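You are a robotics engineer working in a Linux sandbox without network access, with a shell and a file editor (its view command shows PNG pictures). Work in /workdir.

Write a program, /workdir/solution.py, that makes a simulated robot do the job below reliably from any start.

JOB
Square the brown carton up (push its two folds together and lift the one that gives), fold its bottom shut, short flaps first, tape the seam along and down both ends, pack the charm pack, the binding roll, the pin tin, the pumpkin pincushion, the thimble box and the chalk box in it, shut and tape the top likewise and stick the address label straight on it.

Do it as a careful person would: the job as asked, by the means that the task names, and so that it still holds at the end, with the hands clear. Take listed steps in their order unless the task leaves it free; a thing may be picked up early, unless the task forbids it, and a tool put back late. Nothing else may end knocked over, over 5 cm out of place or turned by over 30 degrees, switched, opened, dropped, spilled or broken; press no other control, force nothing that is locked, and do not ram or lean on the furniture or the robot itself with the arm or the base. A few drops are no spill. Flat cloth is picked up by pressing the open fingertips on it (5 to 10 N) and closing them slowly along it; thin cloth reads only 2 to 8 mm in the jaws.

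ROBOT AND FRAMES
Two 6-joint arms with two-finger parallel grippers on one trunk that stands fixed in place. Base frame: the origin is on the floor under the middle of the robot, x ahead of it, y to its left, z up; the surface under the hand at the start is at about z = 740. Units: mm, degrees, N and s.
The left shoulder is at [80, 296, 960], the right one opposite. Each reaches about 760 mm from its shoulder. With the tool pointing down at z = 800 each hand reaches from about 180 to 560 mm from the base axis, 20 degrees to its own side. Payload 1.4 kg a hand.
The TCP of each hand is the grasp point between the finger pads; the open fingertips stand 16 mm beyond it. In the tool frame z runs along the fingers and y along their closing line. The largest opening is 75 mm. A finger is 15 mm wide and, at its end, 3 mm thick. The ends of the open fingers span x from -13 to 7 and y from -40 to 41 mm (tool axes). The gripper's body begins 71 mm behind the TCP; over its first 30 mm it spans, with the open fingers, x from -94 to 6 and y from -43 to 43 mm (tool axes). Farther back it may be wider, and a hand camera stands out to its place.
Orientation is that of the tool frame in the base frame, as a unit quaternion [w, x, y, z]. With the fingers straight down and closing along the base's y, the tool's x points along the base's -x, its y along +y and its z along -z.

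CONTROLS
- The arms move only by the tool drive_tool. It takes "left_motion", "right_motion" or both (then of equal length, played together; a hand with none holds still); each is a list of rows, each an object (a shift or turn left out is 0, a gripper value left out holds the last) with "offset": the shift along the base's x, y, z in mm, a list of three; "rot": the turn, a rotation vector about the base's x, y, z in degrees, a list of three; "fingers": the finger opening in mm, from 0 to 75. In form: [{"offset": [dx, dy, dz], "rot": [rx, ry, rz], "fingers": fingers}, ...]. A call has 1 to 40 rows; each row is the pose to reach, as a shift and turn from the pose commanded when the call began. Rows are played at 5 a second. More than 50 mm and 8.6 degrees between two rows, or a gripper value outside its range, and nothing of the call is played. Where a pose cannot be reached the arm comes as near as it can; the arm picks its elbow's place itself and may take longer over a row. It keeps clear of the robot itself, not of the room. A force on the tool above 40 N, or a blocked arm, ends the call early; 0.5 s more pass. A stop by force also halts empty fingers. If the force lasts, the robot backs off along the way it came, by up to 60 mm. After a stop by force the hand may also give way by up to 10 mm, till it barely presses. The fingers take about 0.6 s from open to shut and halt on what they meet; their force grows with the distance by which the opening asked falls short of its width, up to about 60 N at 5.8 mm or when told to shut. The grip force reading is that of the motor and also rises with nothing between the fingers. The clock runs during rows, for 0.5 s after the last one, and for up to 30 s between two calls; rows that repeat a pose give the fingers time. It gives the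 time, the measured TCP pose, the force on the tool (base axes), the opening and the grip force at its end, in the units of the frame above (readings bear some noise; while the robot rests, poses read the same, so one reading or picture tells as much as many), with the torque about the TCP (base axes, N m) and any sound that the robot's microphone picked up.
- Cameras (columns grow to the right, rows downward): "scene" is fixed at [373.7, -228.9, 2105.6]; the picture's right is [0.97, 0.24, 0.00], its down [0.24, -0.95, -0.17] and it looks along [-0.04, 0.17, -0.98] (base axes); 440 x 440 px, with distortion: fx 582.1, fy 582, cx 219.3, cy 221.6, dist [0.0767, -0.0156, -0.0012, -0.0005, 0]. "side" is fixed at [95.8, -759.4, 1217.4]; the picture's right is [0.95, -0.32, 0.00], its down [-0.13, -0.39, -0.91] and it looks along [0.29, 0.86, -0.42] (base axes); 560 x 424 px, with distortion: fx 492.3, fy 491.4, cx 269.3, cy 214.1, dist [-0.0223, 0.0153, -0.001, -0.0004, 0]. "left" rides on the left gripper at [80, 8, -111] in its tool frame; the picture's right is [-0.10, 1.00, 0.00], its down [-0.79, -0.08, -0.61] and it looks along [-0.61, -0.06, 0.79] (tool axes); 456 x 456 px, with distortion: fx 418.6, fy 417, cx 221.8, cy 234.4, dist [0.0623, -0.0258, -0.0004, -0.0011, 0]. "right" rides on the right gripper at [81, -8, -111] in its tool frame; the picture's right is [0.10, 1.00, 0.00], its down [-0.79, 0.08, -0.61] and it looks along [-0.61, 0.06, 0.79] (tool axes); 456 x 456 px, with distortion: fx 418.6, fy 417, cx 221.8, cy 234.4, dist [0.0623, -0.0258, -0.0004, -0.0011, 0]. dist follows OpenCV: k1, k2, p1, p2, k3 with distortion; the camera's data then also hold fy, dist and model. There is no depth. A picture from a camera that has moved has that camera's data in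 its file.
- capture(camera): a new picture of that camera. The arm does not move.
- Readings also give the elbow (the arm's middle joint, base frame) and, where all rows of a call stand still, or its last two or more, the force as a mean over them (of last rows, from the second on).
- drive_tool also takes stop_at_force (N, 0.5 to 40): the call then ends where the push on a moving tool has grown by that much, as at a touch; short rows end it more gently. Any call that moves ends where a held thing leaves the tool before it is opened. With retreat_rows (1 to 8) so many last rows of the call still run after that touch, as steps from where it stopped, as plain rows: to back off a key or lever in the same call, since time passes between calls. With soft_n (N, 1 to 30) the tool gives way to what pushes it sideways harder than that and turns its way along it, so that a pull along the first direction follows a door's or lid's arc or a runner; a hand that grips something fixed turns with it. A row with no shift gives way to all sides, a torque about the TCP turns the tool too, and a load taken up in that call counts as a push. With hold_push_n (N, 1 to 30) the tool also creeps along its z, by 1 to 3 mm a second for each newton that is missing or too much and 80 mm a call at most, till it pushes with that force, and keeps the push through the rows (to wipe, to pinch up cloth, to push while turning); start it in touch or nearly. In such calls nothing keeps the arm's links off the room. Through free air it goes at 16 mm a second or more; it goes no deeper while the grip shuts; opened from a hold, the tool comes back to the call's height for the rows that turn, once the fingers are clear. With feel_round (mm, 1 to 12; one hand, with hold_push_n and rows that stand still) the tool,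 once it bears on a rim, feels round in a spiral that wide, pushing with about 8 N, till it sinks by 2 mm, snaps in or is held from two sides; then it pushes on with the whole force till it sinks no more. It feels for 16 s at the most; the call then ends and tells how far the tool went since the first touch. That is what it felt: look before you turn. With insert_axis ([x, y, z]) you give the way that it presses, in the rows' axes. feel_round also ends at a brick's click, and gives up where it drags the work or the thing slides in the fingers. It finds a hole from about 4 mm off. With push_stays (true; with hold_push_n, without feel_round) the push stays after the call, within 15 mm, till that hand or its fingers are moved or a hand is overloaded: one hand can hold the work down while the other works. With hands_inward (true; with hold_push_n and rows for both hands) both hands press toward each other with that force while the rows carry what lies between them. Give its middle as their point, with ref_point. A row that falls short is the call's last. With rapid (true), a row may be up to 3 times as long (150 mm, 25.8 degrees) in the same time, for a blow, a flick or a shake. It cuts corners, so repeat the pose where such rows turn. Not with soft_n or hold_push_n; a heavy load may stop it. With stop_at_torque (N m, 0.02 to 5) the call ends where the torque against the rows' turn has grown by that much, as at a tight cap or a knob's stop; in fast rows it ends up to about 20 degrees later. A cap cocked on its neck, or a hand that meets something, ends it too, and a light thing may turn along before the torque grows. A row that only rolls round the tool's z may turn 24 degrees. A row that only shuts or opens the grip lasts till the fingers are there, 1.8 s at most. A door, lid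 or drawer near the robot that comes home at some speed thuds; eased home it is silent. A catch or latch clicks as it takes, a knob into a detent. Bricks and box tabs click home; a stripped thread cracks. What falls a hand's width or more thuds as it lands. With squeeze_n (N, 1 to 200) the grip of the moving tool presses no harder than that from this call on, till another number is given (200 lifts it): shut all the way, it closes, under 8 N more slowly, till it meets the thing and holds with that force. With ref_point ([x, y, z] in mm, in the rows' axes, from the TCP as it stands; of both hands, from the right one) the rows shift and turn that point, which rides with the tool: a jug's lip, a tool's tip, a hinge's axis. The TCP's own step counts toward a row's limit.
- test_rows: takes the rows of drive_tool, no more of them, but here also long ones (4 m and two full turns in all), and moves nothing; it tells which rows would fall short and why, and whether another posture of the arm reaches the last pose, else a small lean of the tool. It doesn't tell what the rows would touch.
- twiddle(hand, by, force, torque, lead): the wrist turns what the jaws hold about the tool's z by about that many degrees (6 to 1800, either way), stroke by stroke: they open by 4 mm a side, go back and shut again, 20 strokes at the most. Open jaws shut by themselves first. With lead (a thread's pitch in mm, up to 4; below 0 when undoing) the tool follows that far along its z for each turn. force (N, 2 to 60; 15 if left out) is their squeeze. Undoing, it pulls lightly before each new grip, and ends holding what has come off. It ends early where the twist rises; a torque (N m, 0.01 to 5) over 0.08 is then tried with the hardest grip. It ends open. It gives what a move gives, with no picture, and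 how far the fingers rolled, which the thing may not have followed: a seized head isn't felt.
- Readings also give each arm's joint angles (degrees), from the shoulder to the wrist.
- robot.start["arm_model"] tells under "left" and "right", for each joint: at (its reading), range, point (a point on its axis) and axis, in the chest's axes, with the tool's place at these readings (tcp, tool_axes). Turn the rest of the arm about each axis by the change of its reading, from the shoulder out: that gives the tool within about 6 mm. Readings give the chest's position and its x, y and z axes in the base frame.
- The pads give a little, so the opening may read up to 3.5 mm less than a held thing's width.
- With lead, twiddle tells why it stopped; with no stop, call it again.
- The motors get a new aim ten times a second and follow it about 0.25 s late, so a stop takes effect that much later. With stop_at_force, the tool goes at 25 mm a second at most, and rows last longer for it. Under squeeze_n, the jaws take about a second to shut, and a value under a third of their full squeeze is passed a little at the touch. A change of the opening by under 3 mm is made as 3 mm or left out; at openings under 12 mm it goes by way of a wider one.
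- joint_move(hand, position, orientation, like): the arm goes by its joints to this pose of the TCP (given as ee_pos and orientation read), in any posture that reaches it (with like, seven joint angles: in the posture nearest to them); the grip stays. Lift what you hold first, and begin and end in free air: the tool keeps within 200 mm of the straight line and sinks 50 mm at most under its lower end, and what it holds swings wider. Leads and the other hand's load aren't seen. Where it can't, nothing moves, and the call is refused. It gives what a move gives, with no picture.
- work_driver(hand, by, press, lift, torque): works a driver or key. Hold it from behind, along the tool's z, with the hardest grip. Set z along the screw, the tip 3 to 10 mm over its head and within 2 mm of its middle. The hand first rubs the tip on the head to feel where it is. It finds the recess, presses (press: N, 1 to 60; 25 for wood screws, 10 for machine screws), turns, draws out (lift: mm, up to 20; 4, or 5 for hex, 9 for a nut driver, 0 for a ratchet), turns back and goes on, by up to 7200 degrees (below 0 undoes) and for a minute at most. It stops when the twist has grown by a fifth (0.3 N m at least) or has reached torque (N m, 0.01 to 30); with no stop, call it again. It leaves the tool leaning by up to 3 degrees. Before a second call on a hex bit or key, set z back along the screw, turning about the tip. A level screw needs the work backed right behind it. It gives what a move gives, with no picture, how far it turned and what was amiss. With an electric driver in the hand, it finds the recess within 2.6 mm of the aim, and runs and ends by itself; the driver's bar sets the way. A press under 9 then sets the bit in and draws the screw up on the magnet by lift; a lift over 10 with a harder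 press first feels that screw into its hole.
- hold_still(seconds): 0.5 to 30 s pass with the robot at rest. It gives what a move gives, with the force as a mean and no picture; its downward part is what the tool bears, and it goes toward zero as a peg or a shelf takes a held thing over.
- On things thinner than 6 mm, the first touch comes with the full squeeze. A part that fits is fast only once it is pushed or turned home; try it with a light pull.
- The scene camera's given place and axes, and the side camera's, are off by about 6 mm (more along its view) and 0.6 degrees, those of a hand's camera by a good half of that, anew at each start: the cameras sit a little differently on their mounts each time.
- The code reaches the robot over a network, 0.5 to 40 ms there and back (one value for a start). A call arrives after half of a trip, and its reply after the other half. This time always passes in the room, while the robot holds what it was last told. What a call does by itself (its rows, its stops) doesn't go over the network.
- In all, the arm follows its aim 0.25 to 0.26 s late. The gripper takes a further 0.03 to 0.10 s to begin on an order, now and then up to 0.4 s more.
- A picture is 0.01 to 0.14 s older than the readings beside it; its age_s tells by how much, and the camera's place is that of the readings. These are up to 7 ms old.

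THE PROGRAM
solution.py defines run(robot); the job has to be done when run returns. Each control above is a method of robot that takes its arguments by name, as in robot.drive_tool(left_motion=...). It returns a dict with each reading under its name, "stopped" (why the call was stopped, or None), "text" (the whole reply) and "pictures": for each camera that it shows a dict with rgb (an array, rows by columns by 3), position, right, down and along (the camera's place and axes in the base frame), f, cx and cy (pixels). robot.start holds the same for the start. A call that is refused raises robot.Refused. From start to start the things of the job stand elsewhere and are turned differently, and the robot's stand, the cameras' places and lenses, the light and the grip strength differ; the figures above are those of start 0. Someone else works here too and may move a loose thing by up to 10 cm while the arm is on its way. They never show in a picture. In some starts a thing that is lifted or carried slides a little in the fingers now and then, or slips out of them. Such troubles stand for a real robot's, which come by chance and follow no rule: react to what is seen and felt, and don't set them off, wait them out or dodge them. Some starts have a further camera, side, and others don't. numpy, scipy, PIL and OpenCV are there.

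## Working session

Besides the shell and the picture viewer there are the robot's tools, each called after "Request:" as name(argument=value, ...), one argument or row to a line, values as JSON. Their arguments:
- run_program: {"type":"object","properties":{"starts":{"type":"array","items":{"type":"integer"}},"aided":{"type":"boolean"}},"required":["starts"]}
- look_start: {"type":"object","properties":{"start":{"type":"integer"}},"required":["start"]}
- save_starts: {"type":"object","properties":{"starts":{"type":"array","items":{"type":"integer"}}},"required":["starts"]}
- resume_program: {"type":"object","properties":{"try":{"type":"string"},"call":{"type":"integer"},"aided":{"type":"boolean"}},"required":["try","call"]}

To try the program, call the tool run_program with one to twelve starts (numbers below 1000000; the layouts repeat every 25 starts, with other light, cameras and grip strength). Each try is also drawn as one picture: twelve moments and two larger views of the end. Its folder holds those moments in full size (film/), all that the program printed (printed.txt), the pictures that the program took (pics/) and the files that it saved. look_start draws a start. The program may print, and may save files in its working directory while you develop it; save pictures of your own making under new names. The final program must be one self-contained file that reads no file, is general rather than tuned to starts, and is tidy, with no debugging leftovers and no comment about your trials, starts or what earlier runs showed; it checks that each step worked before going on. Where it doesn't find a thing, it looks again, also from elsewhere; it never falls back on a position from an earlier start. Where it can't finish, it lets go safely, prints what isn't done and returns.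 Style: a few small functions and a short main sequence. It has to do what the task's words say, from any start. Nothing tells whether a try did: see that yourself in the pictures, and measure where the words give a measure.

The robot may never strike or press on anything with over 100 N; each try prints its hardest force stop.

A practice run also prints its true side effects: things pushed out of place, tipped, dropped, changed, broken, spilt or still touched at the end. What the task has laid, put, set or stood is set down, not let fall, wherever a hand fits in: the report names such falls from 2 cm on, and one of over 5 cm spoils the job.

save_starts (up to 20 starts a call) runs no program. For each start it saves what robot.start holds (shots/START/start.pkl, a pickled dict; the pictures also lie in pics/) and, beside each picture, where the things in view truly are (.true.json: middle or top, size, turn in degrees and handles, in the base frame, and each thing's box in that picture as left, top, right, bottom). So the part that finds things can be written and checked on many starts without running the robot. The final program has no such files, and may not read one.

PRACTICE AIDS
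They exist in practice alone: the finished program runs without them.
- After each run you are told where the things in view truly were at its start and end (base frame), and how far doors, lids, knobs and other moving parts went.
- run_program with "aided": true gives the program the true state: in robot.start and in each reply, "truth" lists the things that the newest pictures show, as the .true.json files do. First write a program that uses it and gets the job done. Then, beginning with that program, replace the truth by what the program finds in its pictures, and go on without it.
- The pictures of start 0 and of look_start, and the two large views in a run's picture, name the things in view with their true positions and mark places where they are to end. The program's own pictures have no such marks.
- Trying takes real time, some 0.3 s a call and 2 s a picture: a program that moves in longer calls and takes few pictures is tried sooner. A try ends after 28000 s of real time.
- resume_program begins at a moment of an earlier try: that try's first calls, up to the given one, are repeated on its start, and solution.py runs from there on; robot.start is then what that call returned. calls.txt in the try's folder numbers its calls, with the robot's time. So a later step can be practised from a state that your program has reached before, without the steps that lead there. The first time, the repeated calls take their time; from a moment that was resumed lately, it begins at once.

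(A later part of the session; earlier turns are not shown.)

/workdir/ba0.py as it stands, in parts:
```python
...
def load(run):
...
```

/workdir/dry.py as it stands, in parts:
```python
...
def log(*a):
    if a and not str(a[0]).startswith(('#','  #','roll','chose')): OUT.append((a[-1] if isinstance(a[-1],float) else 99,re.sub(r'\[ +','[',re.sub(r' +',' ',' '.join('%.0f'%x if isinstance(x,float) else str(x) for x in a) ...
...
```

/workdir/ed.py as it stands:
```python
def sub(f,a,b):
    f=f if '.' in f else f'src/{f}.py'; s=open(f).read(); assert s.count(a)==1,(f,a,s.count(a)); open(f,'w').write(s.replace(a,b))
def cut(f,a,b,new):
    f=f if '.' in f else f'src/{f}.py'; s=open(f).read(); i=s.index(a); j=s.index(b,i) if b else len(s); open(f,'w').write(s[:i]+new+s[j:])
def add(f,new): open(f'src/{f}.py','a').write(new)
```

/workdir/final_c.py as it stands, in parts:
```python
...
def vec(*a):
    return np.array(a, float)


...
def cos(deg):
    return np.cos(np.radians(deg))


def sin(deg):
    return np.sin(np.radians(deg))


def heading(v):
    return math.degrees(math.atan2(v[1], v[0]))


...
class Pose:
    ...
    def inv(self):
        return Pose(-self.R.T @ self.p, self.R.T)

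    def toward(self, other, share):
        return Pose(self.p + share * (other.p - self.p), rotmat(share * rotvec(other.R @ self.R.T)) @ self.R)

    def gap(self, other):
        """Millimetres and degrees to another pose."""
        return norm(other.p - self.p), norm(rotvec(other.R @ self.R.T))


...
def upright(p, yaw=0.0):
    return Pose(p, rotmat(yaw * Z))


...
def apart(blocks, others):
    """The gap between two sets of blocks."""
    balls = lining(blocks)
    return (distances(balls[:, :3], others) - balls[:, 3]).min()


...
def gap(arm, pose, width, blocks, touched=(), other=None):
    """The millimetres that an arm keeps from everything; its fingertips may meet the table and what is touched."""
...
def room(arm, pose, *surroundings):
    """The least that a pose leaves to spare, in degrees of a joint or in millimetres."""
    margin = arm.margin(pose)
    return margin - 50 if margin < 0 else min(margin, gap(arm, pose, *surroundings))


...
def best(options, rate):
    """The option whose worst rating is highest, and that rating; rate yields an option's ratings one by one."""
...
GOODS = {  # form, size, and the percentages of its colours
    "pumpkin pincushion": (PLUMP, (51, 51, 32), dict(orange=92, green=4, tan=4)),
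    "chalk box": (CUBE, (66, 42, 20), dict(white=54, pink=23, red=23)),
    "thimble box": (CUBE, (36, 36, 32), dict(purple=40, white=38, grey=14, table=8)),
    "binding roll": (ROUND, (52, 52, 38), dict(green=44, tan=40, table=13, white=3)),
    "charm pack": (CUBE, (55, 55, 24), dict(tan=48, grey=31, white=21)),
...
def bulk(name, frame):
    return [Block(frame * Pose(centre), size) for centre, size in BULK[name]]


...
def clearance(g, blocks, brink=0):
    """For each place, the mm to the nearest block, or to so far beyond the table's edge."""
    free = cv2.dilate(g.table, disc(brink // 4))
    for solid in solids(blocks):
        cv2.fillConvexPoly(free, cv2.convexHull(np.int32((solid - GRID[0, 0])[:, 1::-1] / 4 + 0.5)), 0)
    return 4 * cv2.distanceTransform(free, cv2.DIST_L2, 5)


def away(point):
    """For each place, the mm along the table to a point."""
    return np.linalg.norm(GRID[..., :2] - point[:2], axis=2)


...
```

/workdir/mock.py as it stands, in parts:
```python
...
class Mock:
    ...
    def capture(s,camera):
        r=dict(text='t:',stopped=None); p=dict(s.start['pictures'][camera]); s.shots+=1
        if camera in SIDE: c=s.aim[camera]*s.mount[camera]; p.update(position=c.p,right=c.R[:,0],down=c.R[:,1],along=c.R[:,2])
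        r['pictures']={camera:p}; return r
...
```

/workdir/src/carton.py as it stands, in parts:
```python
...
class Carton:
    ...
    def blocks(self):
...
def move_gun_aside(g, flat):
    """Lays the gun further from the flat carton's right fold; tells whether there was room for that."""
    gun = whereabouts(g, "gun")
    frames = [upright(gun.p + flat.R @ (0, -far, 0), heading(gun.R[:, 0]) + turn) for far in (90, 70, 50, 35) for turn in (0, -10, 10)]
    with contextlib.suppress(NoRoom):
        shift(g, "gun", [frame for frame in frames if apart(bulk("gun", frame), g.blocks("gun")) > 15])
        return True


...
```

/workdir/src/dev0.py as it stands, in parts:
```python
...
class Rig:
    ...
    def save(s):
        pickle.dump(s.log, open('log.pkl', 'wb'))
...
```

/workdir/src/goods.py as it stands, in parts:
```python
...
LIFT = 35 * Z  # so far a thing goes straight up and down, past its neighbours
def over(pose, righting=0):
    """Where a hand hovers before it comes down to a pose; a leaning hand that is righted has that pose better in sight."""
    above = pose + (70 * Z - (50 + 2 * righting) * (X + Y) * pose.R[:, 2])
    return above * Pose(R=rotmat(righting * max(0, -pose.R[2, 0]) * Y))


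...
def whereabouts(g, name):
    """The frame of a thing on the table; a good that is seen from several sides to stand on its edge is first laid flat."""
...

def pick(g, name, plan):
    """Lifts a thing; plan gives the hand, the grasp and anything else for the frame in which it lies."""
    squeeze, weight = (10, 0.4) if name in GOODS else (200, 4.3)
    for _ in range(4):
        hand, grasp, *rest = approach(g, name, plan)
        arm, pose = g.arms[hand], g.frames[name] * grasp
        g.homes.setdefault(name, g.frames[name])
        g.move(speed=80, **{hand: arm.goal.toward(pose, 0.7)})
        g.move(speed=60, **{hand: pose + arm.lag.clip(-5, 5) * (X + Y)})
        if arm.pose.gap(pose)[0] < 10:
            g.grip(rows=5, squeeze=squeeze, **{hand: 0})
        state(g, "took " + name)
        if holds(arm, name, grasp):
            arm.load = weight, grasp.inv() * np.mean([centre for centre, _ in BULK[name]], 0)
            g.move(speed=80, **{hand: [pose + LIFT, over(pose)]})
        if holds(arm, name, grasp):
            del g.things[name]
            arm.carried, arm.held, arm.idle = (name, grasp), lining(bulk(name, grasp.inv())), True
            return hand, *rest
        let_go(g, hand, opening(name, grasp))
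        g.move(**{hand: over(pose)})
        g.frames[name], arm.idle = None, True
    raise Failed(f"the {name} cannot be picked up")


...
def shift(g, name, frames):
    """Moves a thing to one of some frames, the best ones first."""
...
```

Request:
run_program(
  starts=[249],
  aided=true,
)

```text
start 249: the program ran to its end; ended at 290 s after 161 calls; force stops 0; side effects: none; picture: runs/114_start249/film.png
truly, at the start (base frame, mm): brown carton middle [375.0, -35.0, 742.0], turned -70.0 degrees; charm pack middle [530.0, 193.0, 752.0], turned 83.0 degrees; brown carton inside top [333.0, -50.0, 813.0], turned -70.0 degrees; binding roll middle [445.0, 200.0, 759.0], turned 106.0 degrees; pin tin middle [361.0, 306.0, 750.0], turned 142.0 degrees; pumpkin pincushion middle [363.0, 141.0, 756.0], turned -92.0 degrees; thimble box middle [610.0, 60.0, 756.0], turned -49.0 degrees; chalk box middle [599.0, 281.0, 750.0], turned -105.0 degrees; address label middle [681.0, 193.0, 815.0], turned -86.0 degrees; brown carton front bottom flap middle [294.0, -64.0, 742.0], turned to 0.0 degrees (shut 90.0, open 0.0); brown carton left bottom flap middle [287.0, -35.0, 748.0], turned to 0.0 degrees (shut 90.0, open 0.0); brown carton left wall middle [365.0, -6.0, 748.0], turned to 2.0 degrees (shut 90.0, open 0.0); brown carton back bottom flap middle [342.0, -196.0, 751.0], turned to 0.0 degrees (shut 90.0, open 0.0); brown carton back wall middle [423.0, -166.0, 751.0], turned to 178.0 degrees (shut 90.0, open 0.0); brown carton right bottom flap middle [356.0, -223.0, 744.0], turned to -0.0 degrees (shut 90.0, open 0.0); brown carton right wall middle [434.0, -194.0, 744.0], turned to 2.0 degrees (shut 90.0, open 0.0)
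truly, at the end (base frame, mm): brown carton middle [425.0, -48.0, 742.0], turned -98.0 degrees; charm pack middle [530.0, 193.0, 752.0], turned 83.0 degrees; brown carton inside top [381.0, -41.0, 813.0], turned -98.0 degrees; binding roll middle [445.0, 200.0, 759.0], turned 106.0 degrees; pin tin middle [361.0, 306.0, 750.0], turned 142.0 degrees; pumpkin pincushion middle [363.0, 141.0, 756.0], turned -92.0 degrees; thimble box middle [610.0, 60.0, 756.0], turned -49.0 degrees; chalk box middle [599.0, 281.0, 750.0], turned -105.0 degrees; address label middle [681.0, 193.0, 815.0], turned -86.0 degrees; red tape gun middle [351.0, -434.0, 769.0], turned 32.0 degrees; swift arm middle [468.0, -543.0, 748.0], turned 0.0 degrees; swift arm middle [468.0, -605.0, 748.0], turned 0.0 degrees; upper swift foot middle [468.0, -670.0, 750.0], turned 0.0 degrees; brown carton right bottom flap middle [330.0, -134.0, 814.0], turned to -0.0 degrees (shut 90.0, open 0.0); brown carton right wall middle [411.0, -146.0, 814.0], turned to 92.1 degrees (shut 90.0, open 0.0); brown carton right top flap middle [493.0, -158.0, 814.0], turned to -0.0 degrees (shut 90.0, open 0.0)
truly, parts that move: brown carton front bottom flap turns from 90 (shut) to 0 (open) degrees: 0 at the start, 0 to 0.4 on the way, 0.4 at the end; brown carton left bottom flap turns from 90 (shut) to 0 (open) degrees: 0 at the start, 0 to 0.4 on the way, 0.4 at the end; brown carton left wall turns from 90 (shut) to 0 (open) degrees: 2 at the start, 2 to 104.7 on the way, 92.1 at the end; brown carton back bottom flap turns from 90 (shut) to 0 (open) degrees: 0 at the start, 0 to 0 on the way, 0 at the end; brown carton back wall turns from 90 (shut) to 0 (open) degrees: 178 at the start, 45 to 178 on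 the way, 87.9 at the end; brown carton right bottom flap turns from 90 (shut) to 0 (open) degrees: -0 at the start, -0 to -0 on the way, -0 at the end; brown carton right wall turns from 90 (shut) to 0 (open) degrees: 2 at the start, 2 to 135 on the way, 92.1 at the end; brown carton back top flap turns from 90 (shut) to 0 (open) degrees: 0 at the start, 0 to 0 on the way, 0 at the end
```

```bash
cd /workdir && grep -v '^ *#.*capture' runs/114_start249/log.txt | cut -c1-150 | head -70; sed -n 85,175p runs/113_start249/calls.txt | awk '{printf "%s %s %s;", $1,$2,substr($4,1,1)}'; ls runs/113_start249/pics | grep png | head -60 | tail -36 | tr '\n' ' '
```

```text
STEP 0 get_ready
carton [392.3 -105.9 20.4] 0.79 0.42
gun [463.6 -398.4 15.8] 0.66 0.49
label [676.7 183.9 4.1] 0.75 0.34
pumpkin pincushion [361.4 135.8 0. ] 0.86 0.52
chalk box [594.6 273.6 74.5] 0.65 0.46
thimble box [607.3 54.1 40.9] 0.67 0.41
binding roll [442.9 194.2 0. ] 0.61 0.48
charm pack [526.3 186.5 83. ] 0.79 0.43
pin tin [359. 303.6 0. ] 0.52 0.42
bare [448. 280. 740.] 0.00
bare [372. -364. 740.] 0.00
carton [396.4 -107.8 20. ] 0.88 0.54
gun [466.2 -400.7 18.2] 0.64 0.59
label [680.3 184.5 4.2] 0.84 0.49
pumpkin pincushion [362.1 135.4 0. ] 0.85 0.52
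chalk box [597.8 274.1 74.9] 0.69 0.57
thimble box [608.9 52.4 40.9] 0.66 0.67
binding roll [444. 193.8 0. ] 0.65 0.58
charm pack [528.7 186.4 83.4] 0.76 0.62
pin tin [359.7 303.1 0. ] 0.67 0.53
STEP 75 open_flat
carton [397.3 -107.2 19.7] 0.77 0.50
squaring [3. -23.] 23.7 0 10.1
drag 15.0
still [-1.5 0.6 -0.1] 0.74
#95 dragged [-15. -6. -6.] [0. -0. -4.] carton[375 -35 742] y-70 t0 BW=178 LW=2 RW=2
carton [410.9 -136.4 -8.5] 0.84 0.54
squaring [0. 0.] 0.0 0 12.0
still [-1.1 0.6 0.2] 0.75
#116 fold 0 -6 carton[423 -59 742] y-98 t0
#117 fold 0 -4 
#118 fold 12 -4 
#119 fold 45 -6 
#120 fold 90 -0 
#121 fold 50 -0 
#126 track [412. -120. 785.] yaw -9 err [-2.5 -7.2 -0.8] 0.4 skew -53 flaps [0. 0. 0. 0.] ['0.63', '0.60'] carton[423 -57 742] y-99 t0 BW=143 LW=36
STEP 126 square_up
#132 astride carton[424 -58 743] y-98 t1 BW=75 LT=2 LW=104 RW=104
#137 over carton[432 -43 742] y-98 t0 BW=45 RW=135
#145 track [423. -52. 814.] yaw -9 err [-2.3 -7.2 0.2] -0.5 skew 3 flaps [0. 0. 0. 0.] ['0.61'] carton[425 -48 742] y-98 t0 BW=87 LW=92 RW=92
STEP 145 turn_gun
rest [-120. -40.] 32.0 10.6
shift gun r [346. -441.] 12.0
gun [465.9 -398.6 15.4] 0.61 0.42
shift gun r [346. -441.] 12.0
#155 took gun 
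END 161
85 143.7 c;86 145.5 d;87 146.8 d;88 150.0 d;89 151.1 d;90 153.5 d;91 155.5 d;92 156.5 h;93 156.5 c;94 158.4 d;95 159.4 h;96 159.4 c;97 159.5 c;98 162.8 d;99 166.1 d;100 167.8 d;101 172.2 d;102 172.2 c;103 173.3 h;104 173.3 c;105 174.4 h;106 174.4 c;107 176.4 d;108 178.2 d;109 179.6 d;110 181.5 d;111 185.3 d;112 186.9 d;113 187.9 h;114 187.9 c;115 191.0 d;116 192.0 h;117 192.1 c;118 192.1 c;119 201.9 d;120 203.5 d;121 206.2 d;122 206.3 c;123 207.3 h;124 207.4 c;125 209.5 d;126 209.5 c;127 210.6 h;128 210.6 c;129 212.4 d;130 214.1 d;131 215.5 d;132 217.6 d;133 219.7 d;134 221.1 d;135 223.2 d;136 224.4 d;137 225.9 d;138 227.4 d;139 232.2 d;140 233.2 h;141 233.2 c;142 235.5 d;143 236.5 h;144 236.5 c;145 236.6 c;146 239.7 d;147 243.2 d;148 245.0 d;149 248.9 d;150 249.0 c;151 250.0 h;152 250.1 c;153 251.1 h;154 251.2 c;155 253.1 d;156 254.9 d;157 256.3 d;158 258.1 d;159 259.8 d;160 263.6 d;161 267.3 d;162 269.9 d;163 272.7 d;164 273.7 h;165 273.7 c;166 276.6 d;167 277.6 h;168 277.6 c;169 277.7 c;170 280.9 d;171 283.7 d;172 285.4 d;173 288.2 d;174 288.2 c;175 289.3 h;090_right.png 091_scene.png 097_scene.png 099_left.png 101_right.png 110_left.png 114_right.png 115_scene.png 121_scene.png 123_left.png 125_right.png 134_left.png 138_right.png 139_scene.png 144_scene.png 146_right.png 148_scene.png 150_right.png 165_left.png 168_right.png 169_scene.png 174_scene.png 176_left.png 178_right.png 190_left.png 194_right.png 195_scene.png 200_scene.png 202_left.png 204_right.png 217_right.png 218_scene.png 233_left.png 236_right.png 237_scene.png 241_scene.png 
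```

```bash
cd /workdir && exp/go 'log([(np.round(b.pose.p), np.round(2*b.half), round(heading(b.pose.R[:,0]))) for b in g.things["clutter"]]); move_gun_aside(g, placed((411,-136,-8))); park(g); log({k:(t["centre"],t["size"],t["yaw"]) for k,t in DEV.T.items() if "swift" in k or "gun" in k}); globals().update(ARMS=True); g.spot = work_spot(g); turn_gun(g)' @114_249:75
```

```text
runs/114_start249
```

Request:
resume_program(
  try="114_start249",
  call=75,
  aided=true,
)

```text
start 249: the program ran to its end; ended at 159 s after 30 calls; force stops 0; side effects: none; picture: runs/115_start249/film.png
truly, at the start (base frame, mm): brown carton middle [375.0, -35.0, 742.0], turned -70.0 degrees; charm pack middle [530.0, 193.0, 752.0], turned 83.0 degrees; brown carton inside top [333.0, -50.0, 813.0], turned -70.0 degrees; binding roll middle [445.0, 200.0, 759.0], turned 106.0 degrees; pin tin middle [361.0, 306.0, 750.0], turned 142.0 degrees; pumpkin pincushion middle [363.0, 141.0, 756.0], turned -92.0 degrees; thimble box middle [610.0, 60.0, 756.0], turned -49.0 degrees; chalk box middle [599.0, 281.0, 750.0], turned -105.0 degrees; address label middle [681.0, 193.0, 815.0], turned -86.0 degrees; brown carton front bottom flap middle [294.0, -64.0, 742.0], turned to 0.0 degrees (shut 90.0, open 0.0); brown carton left bottom flap middle [287.0, -35.0, 748.0], turned to 0.0 degrees (shut 90.0, open 0.0); brown carton left wall middle [365.0, -6.0, 748.0], turned to 2.0 degrees (shut 90.0, open 0.0); brown carton back bottom flap middle [342.0, -196.0, 751.0], turned to 0.0 degrees (shut 90.0, open 0.0); brown carton back wall middle [423.0, -166.0, 751.0], turned to 178.0 degrees (shut 90.0, open 0.0); brown carton right bottom flap middle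 [356.0, -223.0, 744.0], turned to -0.0 degrees (shut 90.0, open 0.0); brown carton right wall middle [434.0, -194.0, 744.0], turned to 2.0 degrees (shut 90.0, open 0.0)
truly, at the end (base frame, mm): brown carton middle [375.0, -35.0, 742.0], turned -70.0 degrees; charm pack middle [530.0, 193.0, 752.0], turned 83.0 degrees; brown carton inside top [333.0, -50.0, 813.0], turned -70.0 degrees; binding roll middle [445.0, 200.0, 759.0], turned 106.0 degrees; pin tin middle [361.0, 306.0, 750.0], turned 142.0 degrees; pumpkin pincushion middle [363.0, 141.0, 756.0], turned -92.0 degrees; thimble box middle [610.0, 60.0, 756.0], turned -49.0 degrees; chalk box middle [599.0, 281.0, 750.0], turned -105.0 degrees; address label middle [681.0, 193.0, 815.0], turned -86.0 degrees; red tape gun middle [330.0, -436.0, 769.0], turned 44.0 degrees; swift arm middle [471.0, -551.0, 748.0], turned 5.0 degrees; swift arm middle [468.0, -605.0, 748.0], turned 0.0 degrees; brown carton right bottom flap middle [356.0, -223.0, 744.0], turned to -0.0 degrees (shut 90.0, open 0.0); brown carton back bottom flap middle [342.0, -196.0, 751.0], turned to 0.0 degrees (shut 90.0, open 0.0); brown carton right wall middle [434.0, -194.0, 744.0], turned to 2.0 degrees (shut 90.0, open 0.0); brown carton back wall middle [423.0, -166.0, 751.0], turned to 178.0 degrees (shut 90.0, open 0.0)
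truly, parts that move: brown carton front bottom flap turns from 90 (shut) to 0 (open) degrees: 0 at the start, 0 to 0 on the way, 0 at the end; brown carton left bottom flap turns from 90 (shut) to 0 (open) degrees: 0 at the start, 0 to 0 on the way, 0 at the end; brown carton left wall turns from 90 (shut) to 0 (open) degrees: 2 at the start, 2 to 2 on the way, 2 at the end; brown carton back bottom flap turns from 90 (shut) to 0 (open) degrees: 0 at the start, 0 to 0 on the way, 0 at the end; brown carton back wall turns from 90 (shut) to 0 (open) degrees: 178 at the start, 178 to 178 on the way, 178 at the end; brown carton right bottom flap turns from 90 (shut) to 0 (open) degrees: -0 at the start, -0 to -0 on the way, -0 at the end; brown carton right wall turns from 90 (shut) to 0 (open) degrees: 2 at the start, 2 to 2 on the way, 2 at the end; brown carton back top flap turns from 90 (shut) to 0 (open) degrees: 0 at the start, 0 to 0 on the way, 0 at the end
```

```bash
cd /workdir && cut -c1-600 $(ls -d runs/115*)/log.txt | head -50
```

```text
[(array([356., -648., 760.]), array([216., 72., 40.]), 90), (array([420., -650., 760.]), array([51., 213., 40.]), 1), (array([466., -710., 760.]), array([39., 333., 40.]), 1), (array([508., -706., 760.]), array([324., 48., 40.]), 90), (array([570., -638., 760.]), array([68., 188., 40.]), 0)]
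shift gun r [456. -470.] 11.0
gun [466.1 -398.7 15.6] 0.59 0.39
shift gun r [456. -470.] 11.0
#84 took gun carton[375 -35 742] y-70 t0 BW=178 RW=2
{'red tape gun': ([468.0, -390.0, 769.0], [307.0, 125.0, 58.0], 16.0), 'swift arm': ([468.0, -543.0, 748.0], [280.0, 28.0, 16.0], 0.0)}
rest [-120. 20.] 32.0 10.6
shift gun r [336. -450.] 11.0
gun [462.7 -479.9 8. ] 0.58 0.33
shift gun r [336. -450.] 2.7
#99 took gun r [390 -508 757] e[3 0 2] F[2 0 0] w22 
END 105
```

```bash
cd /workdir && sed -n 225,275p runs/113_start249/calls.txt | awk '{printf "%s %s %s;", $1,$2,substr($4,1,1)}'; echo; python3 - <<'E'
import json
for n in ('233_left','236_right','237_scene','241_scene','243_right','252_right'):
    j=json.load(open(f'/workdir/runs/113_start249/pics/{n}.json')); print(n,{k:v for k,v in j.items() if k in('position','t','along')})
E
```

```text
225 394.9 d;226 396.6 d;227 396.7 c;228 397.7 h;229 397.8 c;230 399.6 d;231 401.3 d;232 402.6 d;233 403.8 d;234 405.1 d;235 406.6 d;236 408.5 d;237 409.5 h;238 409.5 c;239 409.6 c;240 411.9 d;241 413.7 d;242 413.8 c;243 414.8 h;244 414.9 c;245 416.7 d;246 418.4 d;247 419.7 d;248 420.9 d;249 422.2 d;250 423.7 d;251 425.6 d;252 426.6 h;253 426.6 c;254 426.7 c;255 429.0 d;256 430.7 d;257 430.8 c;258 431.8 h;259 431.9 c;260 433.6 d;261 435.4 d;262 436.9 d;263 438.0 d;264 439.4 d;265 440.9 d;266 442.0 d;267 443.2 d;268 444.7 d;269 446.8 d;270 449.0 d;271 453.9 d;272 454.9 h;273 455.0 c;274 458.5 d;275 459.5 h;
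233_left {'position': [245.9, 189.3, 1111.0], 'along': [0.2095, -0.7302, -0.6503]}
236_right {'position': [176.6, -334.0, 1072.9], 'along': [0.5455, 0.6497, -0.5295]}
237_scene {'position': [392.4, 137.9, 1755.9], 'along': [-0.0162, -0.1205, -0.9926]}
241_scene {'position': [392.4, 137.9, 1755.9], 'along': [-0.0162, -0.1205, -0.9926]}
243_right {'position': [307.8, -470.3, 945.6], 'along': [0.6531, -0.025, -0.7568]}
252_right {'position': [246.7, -408.8, 1037.2], 'along': [0.7816, -0.1189, -0.6124]}
```

```bash
cd /workdir && cat > solution.py <<'E'
def run(robot):
    s = robot.start
    print({k: v for k, v in s.items() if k.startswith("right_") and "joint" not in k})
    robot.capture(camera="right"); robot.capture(camera="side"); robot.capture(camera="scene")
E
```

```text
(no output)
```

Request:
resume_program(
  try="113_start249",
  call=232,
)

```text
start 249: the program ran to its end; ended at 403 s after 3 calls; force stops 0; side effects: order gun is still touched; picture: runs/116_start249/film.png
truly, at the start (base frame, mm): brown carton middle [375.0, -35.0, 742.0], turned -70.0 degrees; charm pack middle [530.0, 193.0, 752.0], turned 83.0 degrees; brown carton inside top [333.0, -50.0, 813.0], turned -70.0 degrees; binding roll middle [445.0, 200.0, 759.0], turned 106.0 degrees; pin tin middle [361.0, 306.0, 750.0], turned 142.0 degrees; pumpkin pincushion middle [363.0, 141.0, 756.0], turned -92.0 degrees; thimble box middle [610.0, 60.0, 756.0], turned -49.0 degrees; chalk box middle [599.0, 281.0, 750.0], turned -105.0 degrees; address label middle [681.0, 193.0, 815.0], turned -86.0 degrees; brown carton front bottom flap middle [294.0, -64.0, 742.0], turned to 0.0 degrees (shut 90.0, open 0.0); brown carton left bottom flap middle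 [287.0, -35.0, 748.0], turned to 0.0 degrees (shut 90.0, open 0.0); brown carton left wall middle [365.0, -6.0, 748.0], turned to 2.0 degrees (shut 90.0, open 0.0); brown carton back bottom flap middle [342.0, -196.0, 751.0], turned to 0.0 degrees (shut 90.0, open 0.0); brown carton back wall middle [423.0, -166.0, 751.0], turned to 178.0 degrees (shut 90.0, open 0.0); brown carton right bottom flap middle [356.0, -223.0, 744.0], turned to -0.0 degrees (shut 90.0, open 0.0); brown carton right wall middle [434.0, -194.0, 744.0], turned to 2.0 degrees (shut 90.0, open 0.0)
truly, at the end (base frame, mm): brown carton middle [387.0, -107.0, 742.0], turned -89.0 degrees; charm pack middle [530.0, 193.0, 752.0], turned 83.0 degrees; binding roll middle [445.0, 200.0, 759.0], turned 106.0 degrees; pin tin middle [361.0, 306.0, 750.0], turned 142.0 degrees; pumpkin pincushion middle [363.0, 141.0, 756.0], turned -92.0 degrees; thimble box middle [610.0, 60.0, 756.0], turned -49.0 degrees; chalk box middle [599.0, 281.0, 750.0], turned -105.0 degrees; address label middle [681.0, 193.0, 815.0], turned -86.0 degrees; swift arm middle [468.0, -543.0, 748.0], turned 0.0 degrees; red tape gun middle [477.0, -470.0, 769.0], turned 11.0 degrees; swift arm middle [468.0, -605.0, 748.0], turned 0.0 degrees; brown carton right wall middle [388.0, -206.0, 814.0], turned to 92.0 degrees (shut 90.0, open 0.0); brown carton right top flap middle [470.0, -205.0, 814.0], turned to -0.0 degrees (shut 90.0, open 0.0); brown carton right bottom flap middle [306.0, -207.0, 814.0], turned to 0.0 degrees (shut 90.0, open 0.0); brown carton front top flap middle [473.0, -106.0, 742.0], turned to 0.4 degrees (shut 90.0, open 0.0); brown carton front bottom flap middle [301.0, -108.0, 742.0], turned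 to 0.1 degrees (shut 90.0, open 0.0)
truly, parts that move: brown carton front bottom flap turns from 90 (shut) to 0 (open) degrees: 0 at the start, 0 to 0.1 on the way, 0.1 at the end; brown carton left bottom flap turns from 90 (shut) to 0 (open) degrees: 0 at the start, 0 to 0.4 on the way, 0.4 at the end; brown carton left wall turns from 90 (shut) to 0 (open) degrees: 2 at the start, 2 to 103.8 on the way, 92 at the end; brown carton back bottom flap turns from 90 (shut) to 0 (open) degrees: 0 at the start, 0 to 0 on the way, 0 at the end; brown carton back wall turns from 90 (shut) to 0 (open) degrees: 178 at the start, 45 to 178 on the way, 88 at the end; brown carton right bottom flap turns from 90 (shut) to 0 (open) degrees: -0 at the start, -0 to -0 on the way, 0 at the end; brown carton right wall turns from 90 (shut) to 0 (open) degrees: 2 at the start, 2 to 135 on the way, 92 at the end; brown carton back top flap turns from 90 (shut) to 0 (open) degrees: 0 at the start, 0 to 0.1 on the way, 0.1 at the end
{'right_ee_pos': [412.8, -502.2, 781.7], 'right_orientation': [-0.094, -0.058, 0.987, -0.114], 'right_wrist_force': [5.4, 1.6, 7.2], 'right_wrist_torque': [0.31, -0.27, 0.05], 'right_gripper_width': 46.1, 'right_grip_force': 0.1, 'right_elbow': [278.0, -381.0, 1117.0]}
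```

```bash
cd /workdir && python3 - <<'E'
from PIL import Image
import glob
fs=sorted(glob.glob('runs/116_start249/pics/*.png'))[-3:]; print(fs)
im=Image.new('RGB',(456+560*2,848))
im.paste(Image.open([f for f in fs if 'right' in f][0]),(0,0)); im.paste(Image.open([f for f in fs if 'side' in f][0]).resize((1120,848)),(456,0))
im.save('v/a.png')
E
```

```text
['runs/116_start249/pics/270_right.png', 'runs/116_start249/pics/271_side.png', 'runs/116_start249/pics/272_scene.png']
```

View /workdir/v/a.png

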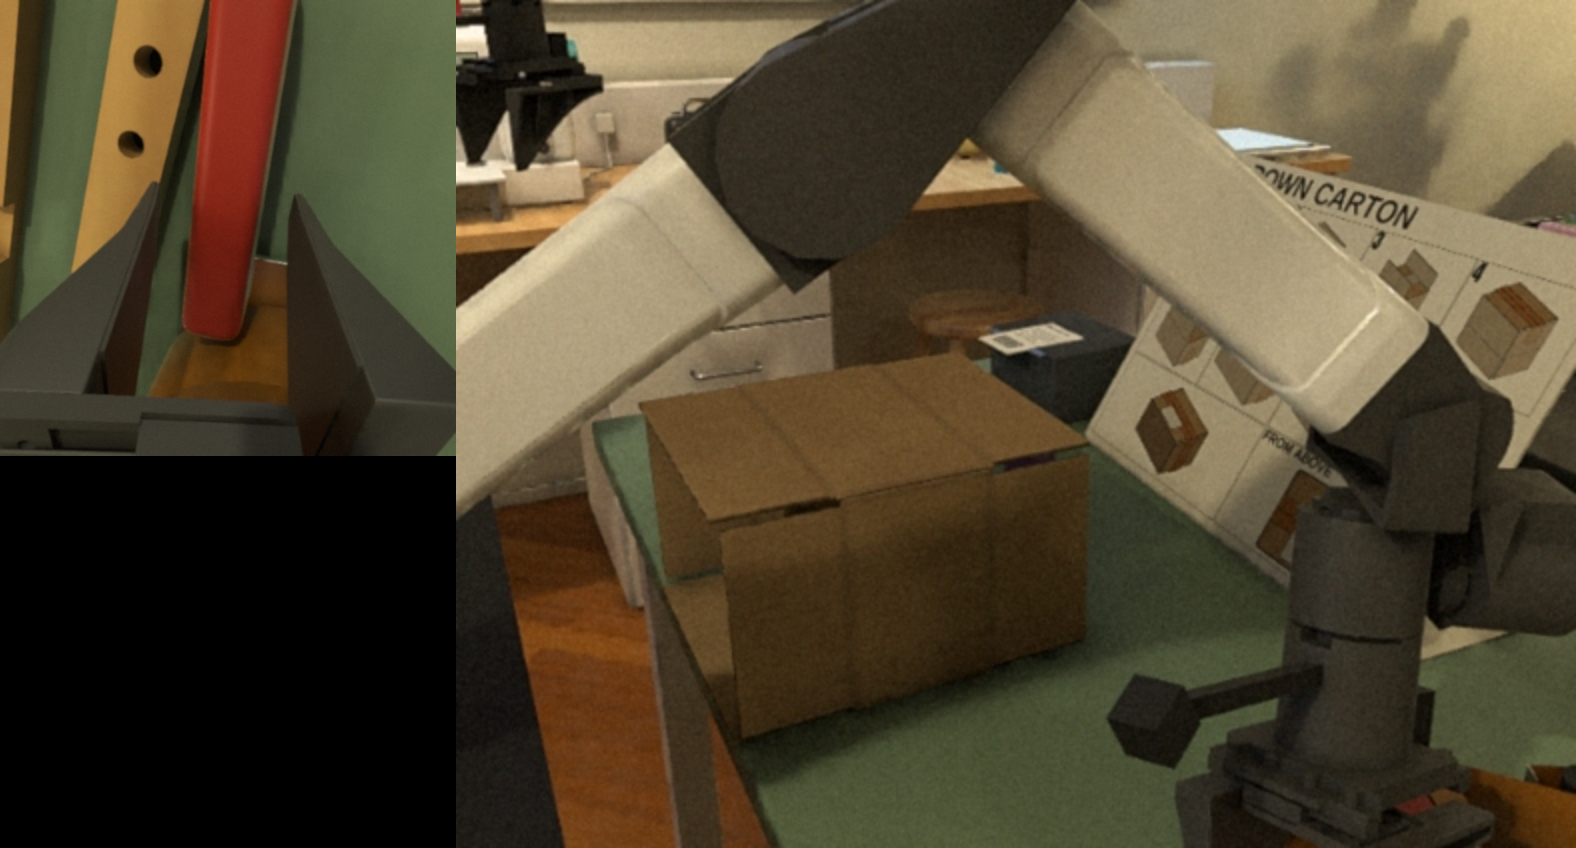

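```bash
cd /workdir && cat > solution.py <<'E'
def run(robot):
    s = robot.start
    print({k: v for k, v in s.items() if k.startswith("left_") and "joint" not in k}, s["stopped"])
    robot.capture(camera="scene"); robot.capture(camera="left"); robot.capture(camera="scene")
E
```

```text
(no output)
```

Request:
resume_program(
  try="113_start241",
  call=528,
)

```text
start 241: the program ran to its end; ended at 1214 s after 3 calls; force stops 0; side effects: order pins on the floor; order pins was dropped, not set down; picture: runs/117_start241/film.png
truly, at the start (base frame, mm): brown carton middle [459.0, -154.0, 742.0], turned -90.0 degrees; charm pack middle [385.0, 7.0, 752.0], turned 138.0 degrees; brown carton inside top [414.0, -154.0, 813.0], turned -90.0 degrees; binding roll middle [390.0, 116.0, 759.0], turned 2.0 degrees; pin tin middle [573.0, 122.0, 750.0], turned -143.0 degrees; pumpkin pincushion middle [492.0, 37.0, 756.0], turned -163.0 degrees; thimble box middle [660.0, -177.0, 756.0], turned 9.0 degrees; chalk box middle [614.0, -9.0, 750.0], turned 38.0 degrees; address label middle [736.0, -13.0, 815.0], turned -92.0 degrees; brown carton back bottom flap middle [372.0, -294.0, 751.0], turned to 0.0 degrees (shut 90.0, open 0.0); brown carton front bottom flap middle [373.0, -154.0, 742.0], turned to 0.0 degrees (shut 90.0, open 0.0); brown carton left bottom flap middle [377.0, -124.0, 748.0], turned to 0.0 degrees (shut 90.0, open 0.0); brown carton back wall middle [459.0, -294.0, 751.0], turned to 178.0 degrees (shut 90.0, open 0.0); brown carton left wall middle [459.0, -124.0, 748.0], turned to 2.0 degrees (shut 90.0, open 0.0); brown carton back top flap middle [545.0, -294.0, 751.0], turned to 0.0 degrees (shut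 90.0, open 0.0); brown carton front top flap middle [545.0, -154.0, 742.0], turned to 0.0 degrees (shut 90.0, open 0.0)
truly, at the end (base frame, mm): brown carton middle [502.0, -165.0, 792.0], turned -56.0 degrees; charm pack middle [403.0, -153.0, 760.0], turned 125.0 degrees; brown carton inside top [442.0, -205.0, 748.0], turned -56.0 degrees; binding roll middle [410.0, -231.0, 763.0], turned 93.0 degrees; pin tin middle [784.0, 806.0, 10.0], turned 126.0 degrees; pumpkin pincushion middle [492.0, 37.0, 756.0], turned -163.0 degrees; thimble box middle [643.0, -355.0, 756.0], turned 0.0 degrees; chalk box middle [470.0, 128.0, 750.0], turned 30.0 degrees; address label middle [736.0, -13.0, 815.0], turned -92.0 degrees; label feeder middle [774.0, -14.0, 777.0], turned -92.0 degrees; brown carton back top flap middle [383.0, -246.0, 879.0], turned to -0.1 degrees (shut 90.0, open 0.0); brown carton front top flap middle [501.0, -165.0, 879.0], turned to 1.5 degrees (shut 90.0, open 0.0); brown carton left top flap middle [385.0, -122.0, 875.0], turned to 1.2 degrees (shut 90.0, open 0.0); brown carton left wall middle [385.0, -121.0, 792.0], turned to 89.6 degrees (shut 90.0, open 0.0); red tape gun middle [378.0, -667.0, 769.0], turned 17.0 degrees; brown carton left bottom flap middle [405.0, -151.0, 746.0], turned to 89.9 degrees (shut 90.0, open 0.0)
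truly, parts that move: brown carton back bottom flap turns from 90 (shut) to 0 (open) degrees: 0 at the start, -0.4 to 90.3 on the way, 90.2 at the end; brown carton front bottom flap turns from 90 (shut) to 0 (open) degrees: 0 at the start, -1.9 to 90.4 on the way, 90.2 at the end; brown carton left bottom flap turns from 90 (shut) to 0 (open) degrees: 0 at the start, -0.3 to 131.8 on the way, 89.9 at the end; brown carton back wall turns from 90 (shut) to 0 (open) degrees: 178 at the start, 45 to 178 on the way, 90.4 at the end; brown carton left wall turns from 90 (shut) to 0 (open) degrees: 2 at the start, 2 to 135 on the way, 89.6 at the end; brown carton back top flap turns from 90 (shut) to 0 (open) degrees: 0 at the start, -0.1 to 1.7 on the way, -0.1 at the end; brown carton front top flap turns from 90 (shut) to 0 (open) degrees: 0 at the start, -0.6 to 1.8 on the way, 1.5 at the end; brown carton left top flap turns from 90 (shut) to 0 (open) degrees: 0 at the start, 0 to 3.3 on the way, 1.2 at the end
{'left_ee_pos': [557.6, 134.5, 840.1], 'left_orientation': [0.192, 0.357, 0.913, -0.053], 'left_wrist_force': [4.9, -1.0, 0.2], 'left_wrist_torque': [-0.01, 0.04, 0.05], 'left_gripper_width': 19.9, 'left_grip_force': 0.1, 'left_elbow': [273.8, 230.1, 1127.1]} stopped in row 8 (left hand): the held thing left the tool; the commanded pose is now the measured one
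```

```bash
cd /workdir && python3 - <<'E'
from PIL import Image
import glob
fs=sorted(glob.glob('runs/117_start241/pics/*.png'))[-3:]; print(fs)
im=Image.new('RGB',(456*3,456))
for k,f in enumerate(fs): im.paste(Image.open(f),(456*k,0))
im.save('v/a.png')
E
```

```text
['runs/117_start241/pics/583_scene.png', 'runs/117_start241/pics/584_left.png', 'runs/117_start241/pics/585_scene.png']
```

View /workdir/v/a.png

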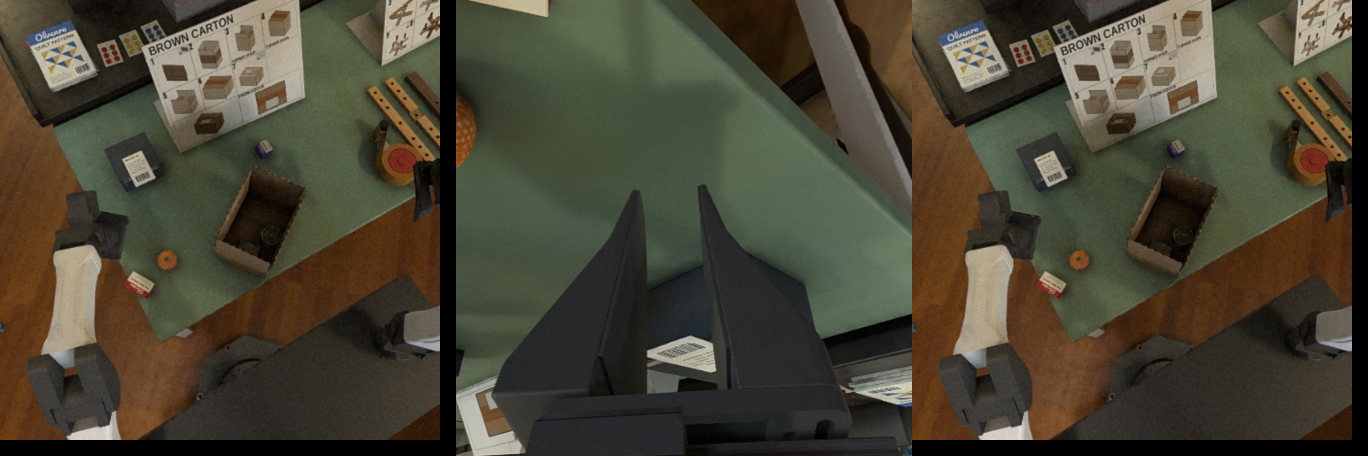

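```bash
cd /workdir && python3 - <<'E'
from ed import *
sub('src/goods.py','''def pick(g, name, plan):
    """Lifts a thing; plan gives the hand, the grasp and anything else for the frame in which it lies."""
    squeeze, weight = (10, 0.4) if name in GOODS else (200, 4.3)
    for _ in range(4):
''','''def inland(g, hand, name, grasp):
    """Where a hand goes with a good that it has just lifted: further up, and away from the table's edge."""
    def rate(above):
        yield min(10, brink.flat[away((above * grasp.inv()).p).argmin()] / 10) - above.gap(over(pose))[0] / 60
        for each in ((pose + LIFT).toward(above, 0.5), above):
            yield min(room(g.arms[hand], each, g.arms[hand].width, others), apart(bulk(name, each * grasp.inv()), others))

    pose, brink, others = g.frames[name] * grasp, clearance(g, []), g.blocks(name)
    steps = [vec(far * cos(way), far * sin(way), 70) for far in (40, 80) for way in range(0, 360, 30)]
    return best([over(pose), *(pose + step for step in steps)], rate)[0]


def pick(g, name, plan):
    """Lifts a thing; plan gives the hand, the grasp and anything else for the frame in which it lies."""
    squeeze, weight = (10, 0.4) if name in GOODS else (200, 4.3)
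    for near in (10, 14, 18, 18):
''')
sub('src/goods.py','if arm.pose.gap(pose)[0] < 10:','if arm.pose.gap(pose)[0] < near:')
sub('src/goods.py','[pose + LIFT, over(pose)]})\n        if holds','[pose + LIFT, inland(g, hand, name, grasp) if name in GOODS else over(pose)]})\n        if holds')
sub('src/carton.py','''    gun = whereabouts(g, "gun")
    frames = [upright(gun.p + flat.R @ (0, -far, 0), heading(gun.R[:, 0]) + turn) for far in (90, 70, 50, 35) for turn in (0, -10, 10)]
    with contextlib.suppress(NoRoom):
        shift(g, "gun", [frame for frame in frames if apart(bulk("gun", frame), g.blocks("gun")) > 15])
''','''    gun, others = whereabouts(g, "gun"), g.blocks("gun")
    frames = [upright(gun.p + flat.R @ (0, -far, 0), heading(gun.R[:, 0]) + turn) for far in (90, 70, 50, 35) for turn in (0, -10, 10)]
    frames.sort(key=lambda frame: apart(bulk("gun", frame)[:1], others) < 38)  # those with room for a finger beside the handle first
    with contextlib.suppress(NoRoom):
        shift(g, "gun", [frame for frame in frames if apart(bulk("gun", frame), others) > 15])
''')
E
cat dry.py | head -60
```

```text
# dry run of exp steps on synthetic layouts: python3 dry.py 'code' layouts...
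exec(open('/workdir/mock.py').read())
import traceback, multiprocessing
def log(*a):
    if a and not str(a[0]).startswith(('#','  #','roll','chose')): OUT.append((a[-1] if isinstance(a[-1],float) else 99,re.sub(r'\[ +','[',re.sub(r' +',' ',' '.join('%.0f'%x if isinstance(x,float) else str(x) for x in a))).replace('.','')))
def fit(views,tone,shape,start,spread,hidden=(),grain=1): shape(start); return np.array(start,float),1.
def state(*a,**k): pass
View.mask=lambda v,g:0
_check=check
def check(c,t,*k):
    if not c and ('room' in t or 'no hand' in t): _check(c,t,*k)
def _finder(name,g,views): return note(g,name,g.frames[name])
def holds(*a): return True
Arm.lag=property(lambda s:np.zeros(3))
def notice_moves(*a): pass
FINDERS={n:functools.partial(_finder,n) for n in FINDERS}
if 'make_room' not in globals():
    def make_room(g,f): log('ROOM')
if os.path.exists('dry_extra.py'): exec(open('dry_extra.py').read())
def one(s):
    global OUT,PICS
    OUT=[]; PICS=[]; g,F,m=layout(s); g.frames=F; m.noisy=1; t0=time.time(); bad=''
    try: exec(sys.argv[1],globals(),dict(g=g,F=F,s=s))
    except Exception as e:
        tb=traceback.extract_tb(e.__traceback__)[2:]; bad='%s in %s'%(str(e)[:90],'>'.join(f.name+('' if isinstance(e,Failed) else ':%d'%f.lineno) for f in tb if f.name!='check')); PICS.append(draw(g,s))
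    return s,bad,OUT,(m.t,m.calls,m.shots,time.time()-t0),PICS
ims=[]; said=set(); T=[]; L=[int(a) for a in sys.argv[2:] if a!='v']; line=''
for s,bad,out,t,p in multiprocessing.Pool(2).imap(one,L or range(25)):
    ims+=p; T.append(t); low=min(out+[(99,'')])
    if 'v' in sys.argv: print(s,'; '.join(k for k,_ in itertools.groupby(o for _,o in out)),bad)
    elif bad: print(s,'FAILED','same' if bad in said else bad,out[-1][1] if out and bad not in said else ''); said.add(bad)
    elif low[0]<1: line+='%d: %s | '%(s,low[1])
print('low:',line); print('max s/calls/pics/cpu',np.max(T,0).astype(int))
if ims: montage(ims[:12],4,gamma=1)
```

```bash
cd /workdir && python3 - <<'E'
from ed import *
sub('src/goods.py','''    return best([over(pose), *(pose + step for step in steps)], rate)[0]
''','''    above, _ = best([over(pose), *(pose + step for step in steps)], rate)
    log("inland", name[:5], np.round(above.p - over(pose).p), _)
    return above
''')
E
./mk && time timeout 560 python3 -u dry.py 'steps(g,1,17,tries=False)' 16 24 1 2 3 4 v | tr ';' '\n' | grep -E 'inland|^[0-9]+ |FAILED| in |max' | tr '\n' ';' | cut -c1-3000
```

```text
16 squaring [1 -26] 0 0 11; inland chalk [0 0 0] 10; inland thimb [0 0 0] 10; inland charm [20 -35 0] 8133333; inland bindi [7 -42 0] 64822598; inland pin t [-15 -71 0] 9; inland pin t [40 0 0] 8133333; inland pumpk [0 0 0] 10; inland pumpk [30 -22 0] 5; inland thimb [0 0 0] 10; inland thimb [32 -21 0] 77540345; inland chalk [22 -68 0] 9; inland chalk [35 -28 0] 76594954 ;24 squaring [1 -20] 20 0 10; inland charm [0 0 0] 10; inland charm [40 0 0] 9; inland bindi [0 0 0] 10; inland bindi [31 -27 0] 8920708; inland pin t [42 -52 0] 8477464; inland pin t [40 0 0] 9; inland pumpk [26 14 0] 10; inland pumpk [37 -5 0] 9; inland thimb [0 0 0] 10; inland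 thimb [39 -2 0] 9; inland chalk [-28 -64 0] 9; inland chalk [33 -4 0] 9 ;1 squaring [-113 -26] 60 0 8; inland charm [16 -25 0] 10; inland charm [40 0 0] 8533333; inland bindi [-7 -75 0] 9; inland bindi [77 37 0] 8; inland pin t [-15 -28 0] 9; inland pin t [40 0 0] 8533333; inland pumpk [0 0 0] 10; inland pumpk [33 -25 0] 8112832; inland thimb [39 -61 0] 7197421; inland thimb [0 0 0] 56; inland chalk [-17 -60 0] 8568489; inland chalk [33 -22 0] 7 ;2 squaring [-27 3] 18 0 9; inland charm [0 0 0] 10; inland chalk [0 0 0] 10; inland charm [20 -10 0] 8829959; inland charm [40 0 0] 9; inland bindi [27 -38 0] 9; inland pin t [0 0 0] 10; inland pin t [40 0 0] 8133333; inland pumpk [-35 -62 0] 8410485; inland pumpk [30 -22 0] 5; inland thimb [0 0 0] 10; inland thimb [33 -22 0] 7731908; inland chalk [0 0 0] 10; inland chalk [0 0 0] 56 ;3 squaring [0 0] 0 -30 9; inland pumpk [0 0 0] 10; inland pin t [0 0 0] 10; inland chalk [0 0 0] 10; inland charm [35 -20 0] 8; inland bindi [2 -32 0] 9; inland bindi [41 15 0] 9; inland pin t [0 0 0] 92; inland pin t [35 -20 0] 7; inland pumpk [-18 -57 0] 9; inland pumpk [25 33 0] 8112832; inland thimb [67 -48 0] 7017415; inland thimb [37 19 0] 9; inland chalk [72 0 0] 9 ;4 squaring [0 0] 0 -30 10; inland thimb [0 0 0] 10; inland charm [30 -70 0] 9; inland charm [40 0 0] 9; inland bindi [69 -40 0] 7066666; inland bindi [74 5 0] 9; inland pin t [69 -40 0] 9; inland pumpk [-13 -32 0] 9; inland pumpk [0 0 0] 10; inland thimb [-20 -35 0] 9; inland thimb [35 17 0] 9; inland chalk [0 0 0] 10 ;max s/calls/pics/cpu [1103  447   88   64];
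real	2m19.452s
user	4m25.888s
sys	0m0.341s
```

```bash
cd /workdir && python3 - <<'E'
from ed import *
sub('src/goods.py','yield min(10, brink.flat','yield min(8, brink.flat')
sub('src/goods.py','apart(bulk(name, each * grasp.inv()), others))\n','apart(bulk(name, each * grasp.inv()), others)) - 5\n')
sub('src/goods.py','np.round(above.p - over(pose).p), _)','np.round(above.p - over(pose).p), float(_))')
E
./mk && timeout 560 python3 -u dry.py 'steps(g,1,17,tries=False)' 16 2 v | tr ';' '\n' | grep -E 'inland|^[0-9]+ |FAILED| in |max' | tr '\n' ';' | cut -c1-1500
python3 - <<'E'
from ed import *
sub('src/goods.py','''    above, _ = best([over(pose), *(pose + step for step in steps)], rate)
    log("inland", name[:5], np.round(above.p - over(pose).p), float(_))
    return above
''','''    return best([over(pose), *(pose + step for step in steps)], rate)[0]
''')
E
./mk final && python3 scan.py; cp solution.py final_d.py; diff final_c.py final_d.py
```

```text
16 squaring [1 -26] 0 0 11; inland chalk [0 0 0] 8; inland thimb [0 0 0] 8; inland charm [20 -35 0] 7; inland bindi [7 -42 0] 5; inland pin t [-15 -71 0] 7; inland pin t [40 0 0] 5; inland pumpk [0 0 0] 8; inland pumpk [0 0 0] 5; inland thimb [-15 -13 0] 8; inland thimb [32 -21 0] 5; inland chalk [-18 -57 0] 7; inland chalk [35 -28 0] 7 ;2 squaring [-27 3] 18 0 9; inland charm [0 0 0] 8; inland chalk [-20 -37 0] 7; inland charm [20 -10 0] 8; inland charm [35 20 0] 7; inland bindi [0 0 0] 8; inland pin t [0 0 0] 8; inland pin t [40 0 0] 6; inland pumpk [-35 -62 0] 7; inland pumpk [0 0 0] 5; inland thimb [-35 23 0] 7; inland thimb [33 -22 0] 6; inland chalk [-15 13 0] 6; inland chalk [0 0 0] 6 ;max s/calls/pics/cpu [1104  447   88   35];
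unused def run
undefined set()
2210 lines; longest 140 ; >140: 0
[(39, 'stand_up'), (36, 'lay_down'), (29, 'plan_squaring'), (29, 'lay_flat'), (28, 'draw_out'), (28, 'calibrate'), (26, 'fold_short_flap'), (25, 'raise_fold'), (24, 'turn_gun'), (24, 'play')]
1335c1335
<     gun = whereabouts(g, "gun")
---
>     gun, others = whereabouts(g, "gun"), g.blocks("gun")
1336a1337
>     frames.sort(key=lambda frame: apart(bulk("gun", frame)[:1], others) < 38)  # those with room for a finger beside the handle first
1338c1339
<         shift(g, "gun", [frame for frame in frames if apart(bulk("gun", frame), g.blocks("gun")) > 15])
---
>         shift(g, "gun", [frame for frame in frames if apart(bulk("gun", frame), others) > 15])
1851a1853,1864
> def inland(g, hand, name, grasp):
>     """Where a hand goes with a good that it has just lifted: further up, and away from the table's edge."""
>     def rate(above):
>         yield min(8, brink.flat[away((above * grasp.inv()).p).argmin()] / 10) - above.gap(over(pose))[0] / 60
>         for each in ((pose + LIFT).toward(above, 0.5), above):
>             yield min(room(g.arms[hand], each, g.arms[hand].width, others), apart(bulk(name, each * grasp.inv()), others)) - 5
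> 
>     pose, brink, others = g.frames[name] * grasp, clearance(g, []), g.blocks(name)
>     steps = [vec(far * cos(way), far * sin(way), 70) for far in (40, 80) for way in range(0, 360, 30)]
>     return best([over(pose), *(pose + step for step in steps)], rate)[0]
> 
> 
1855c1868
<     for _ in range(4):
---
>     for near in (10, 14, 18, 18):
1861c1874
<         if arm.pose.gap(pose)[0] < 10:
---
>         if arm.pose.gap(pose)[0] < near:
1865c1878
<             g.move(speed=80, **{hand: [pose + LIFT, over(pose)]})
---
>             g.move(speed=80, **{hand: [pose + LIFT, inland(g, hand, name, grasp) if name in GOODS else over(pose)]})
```

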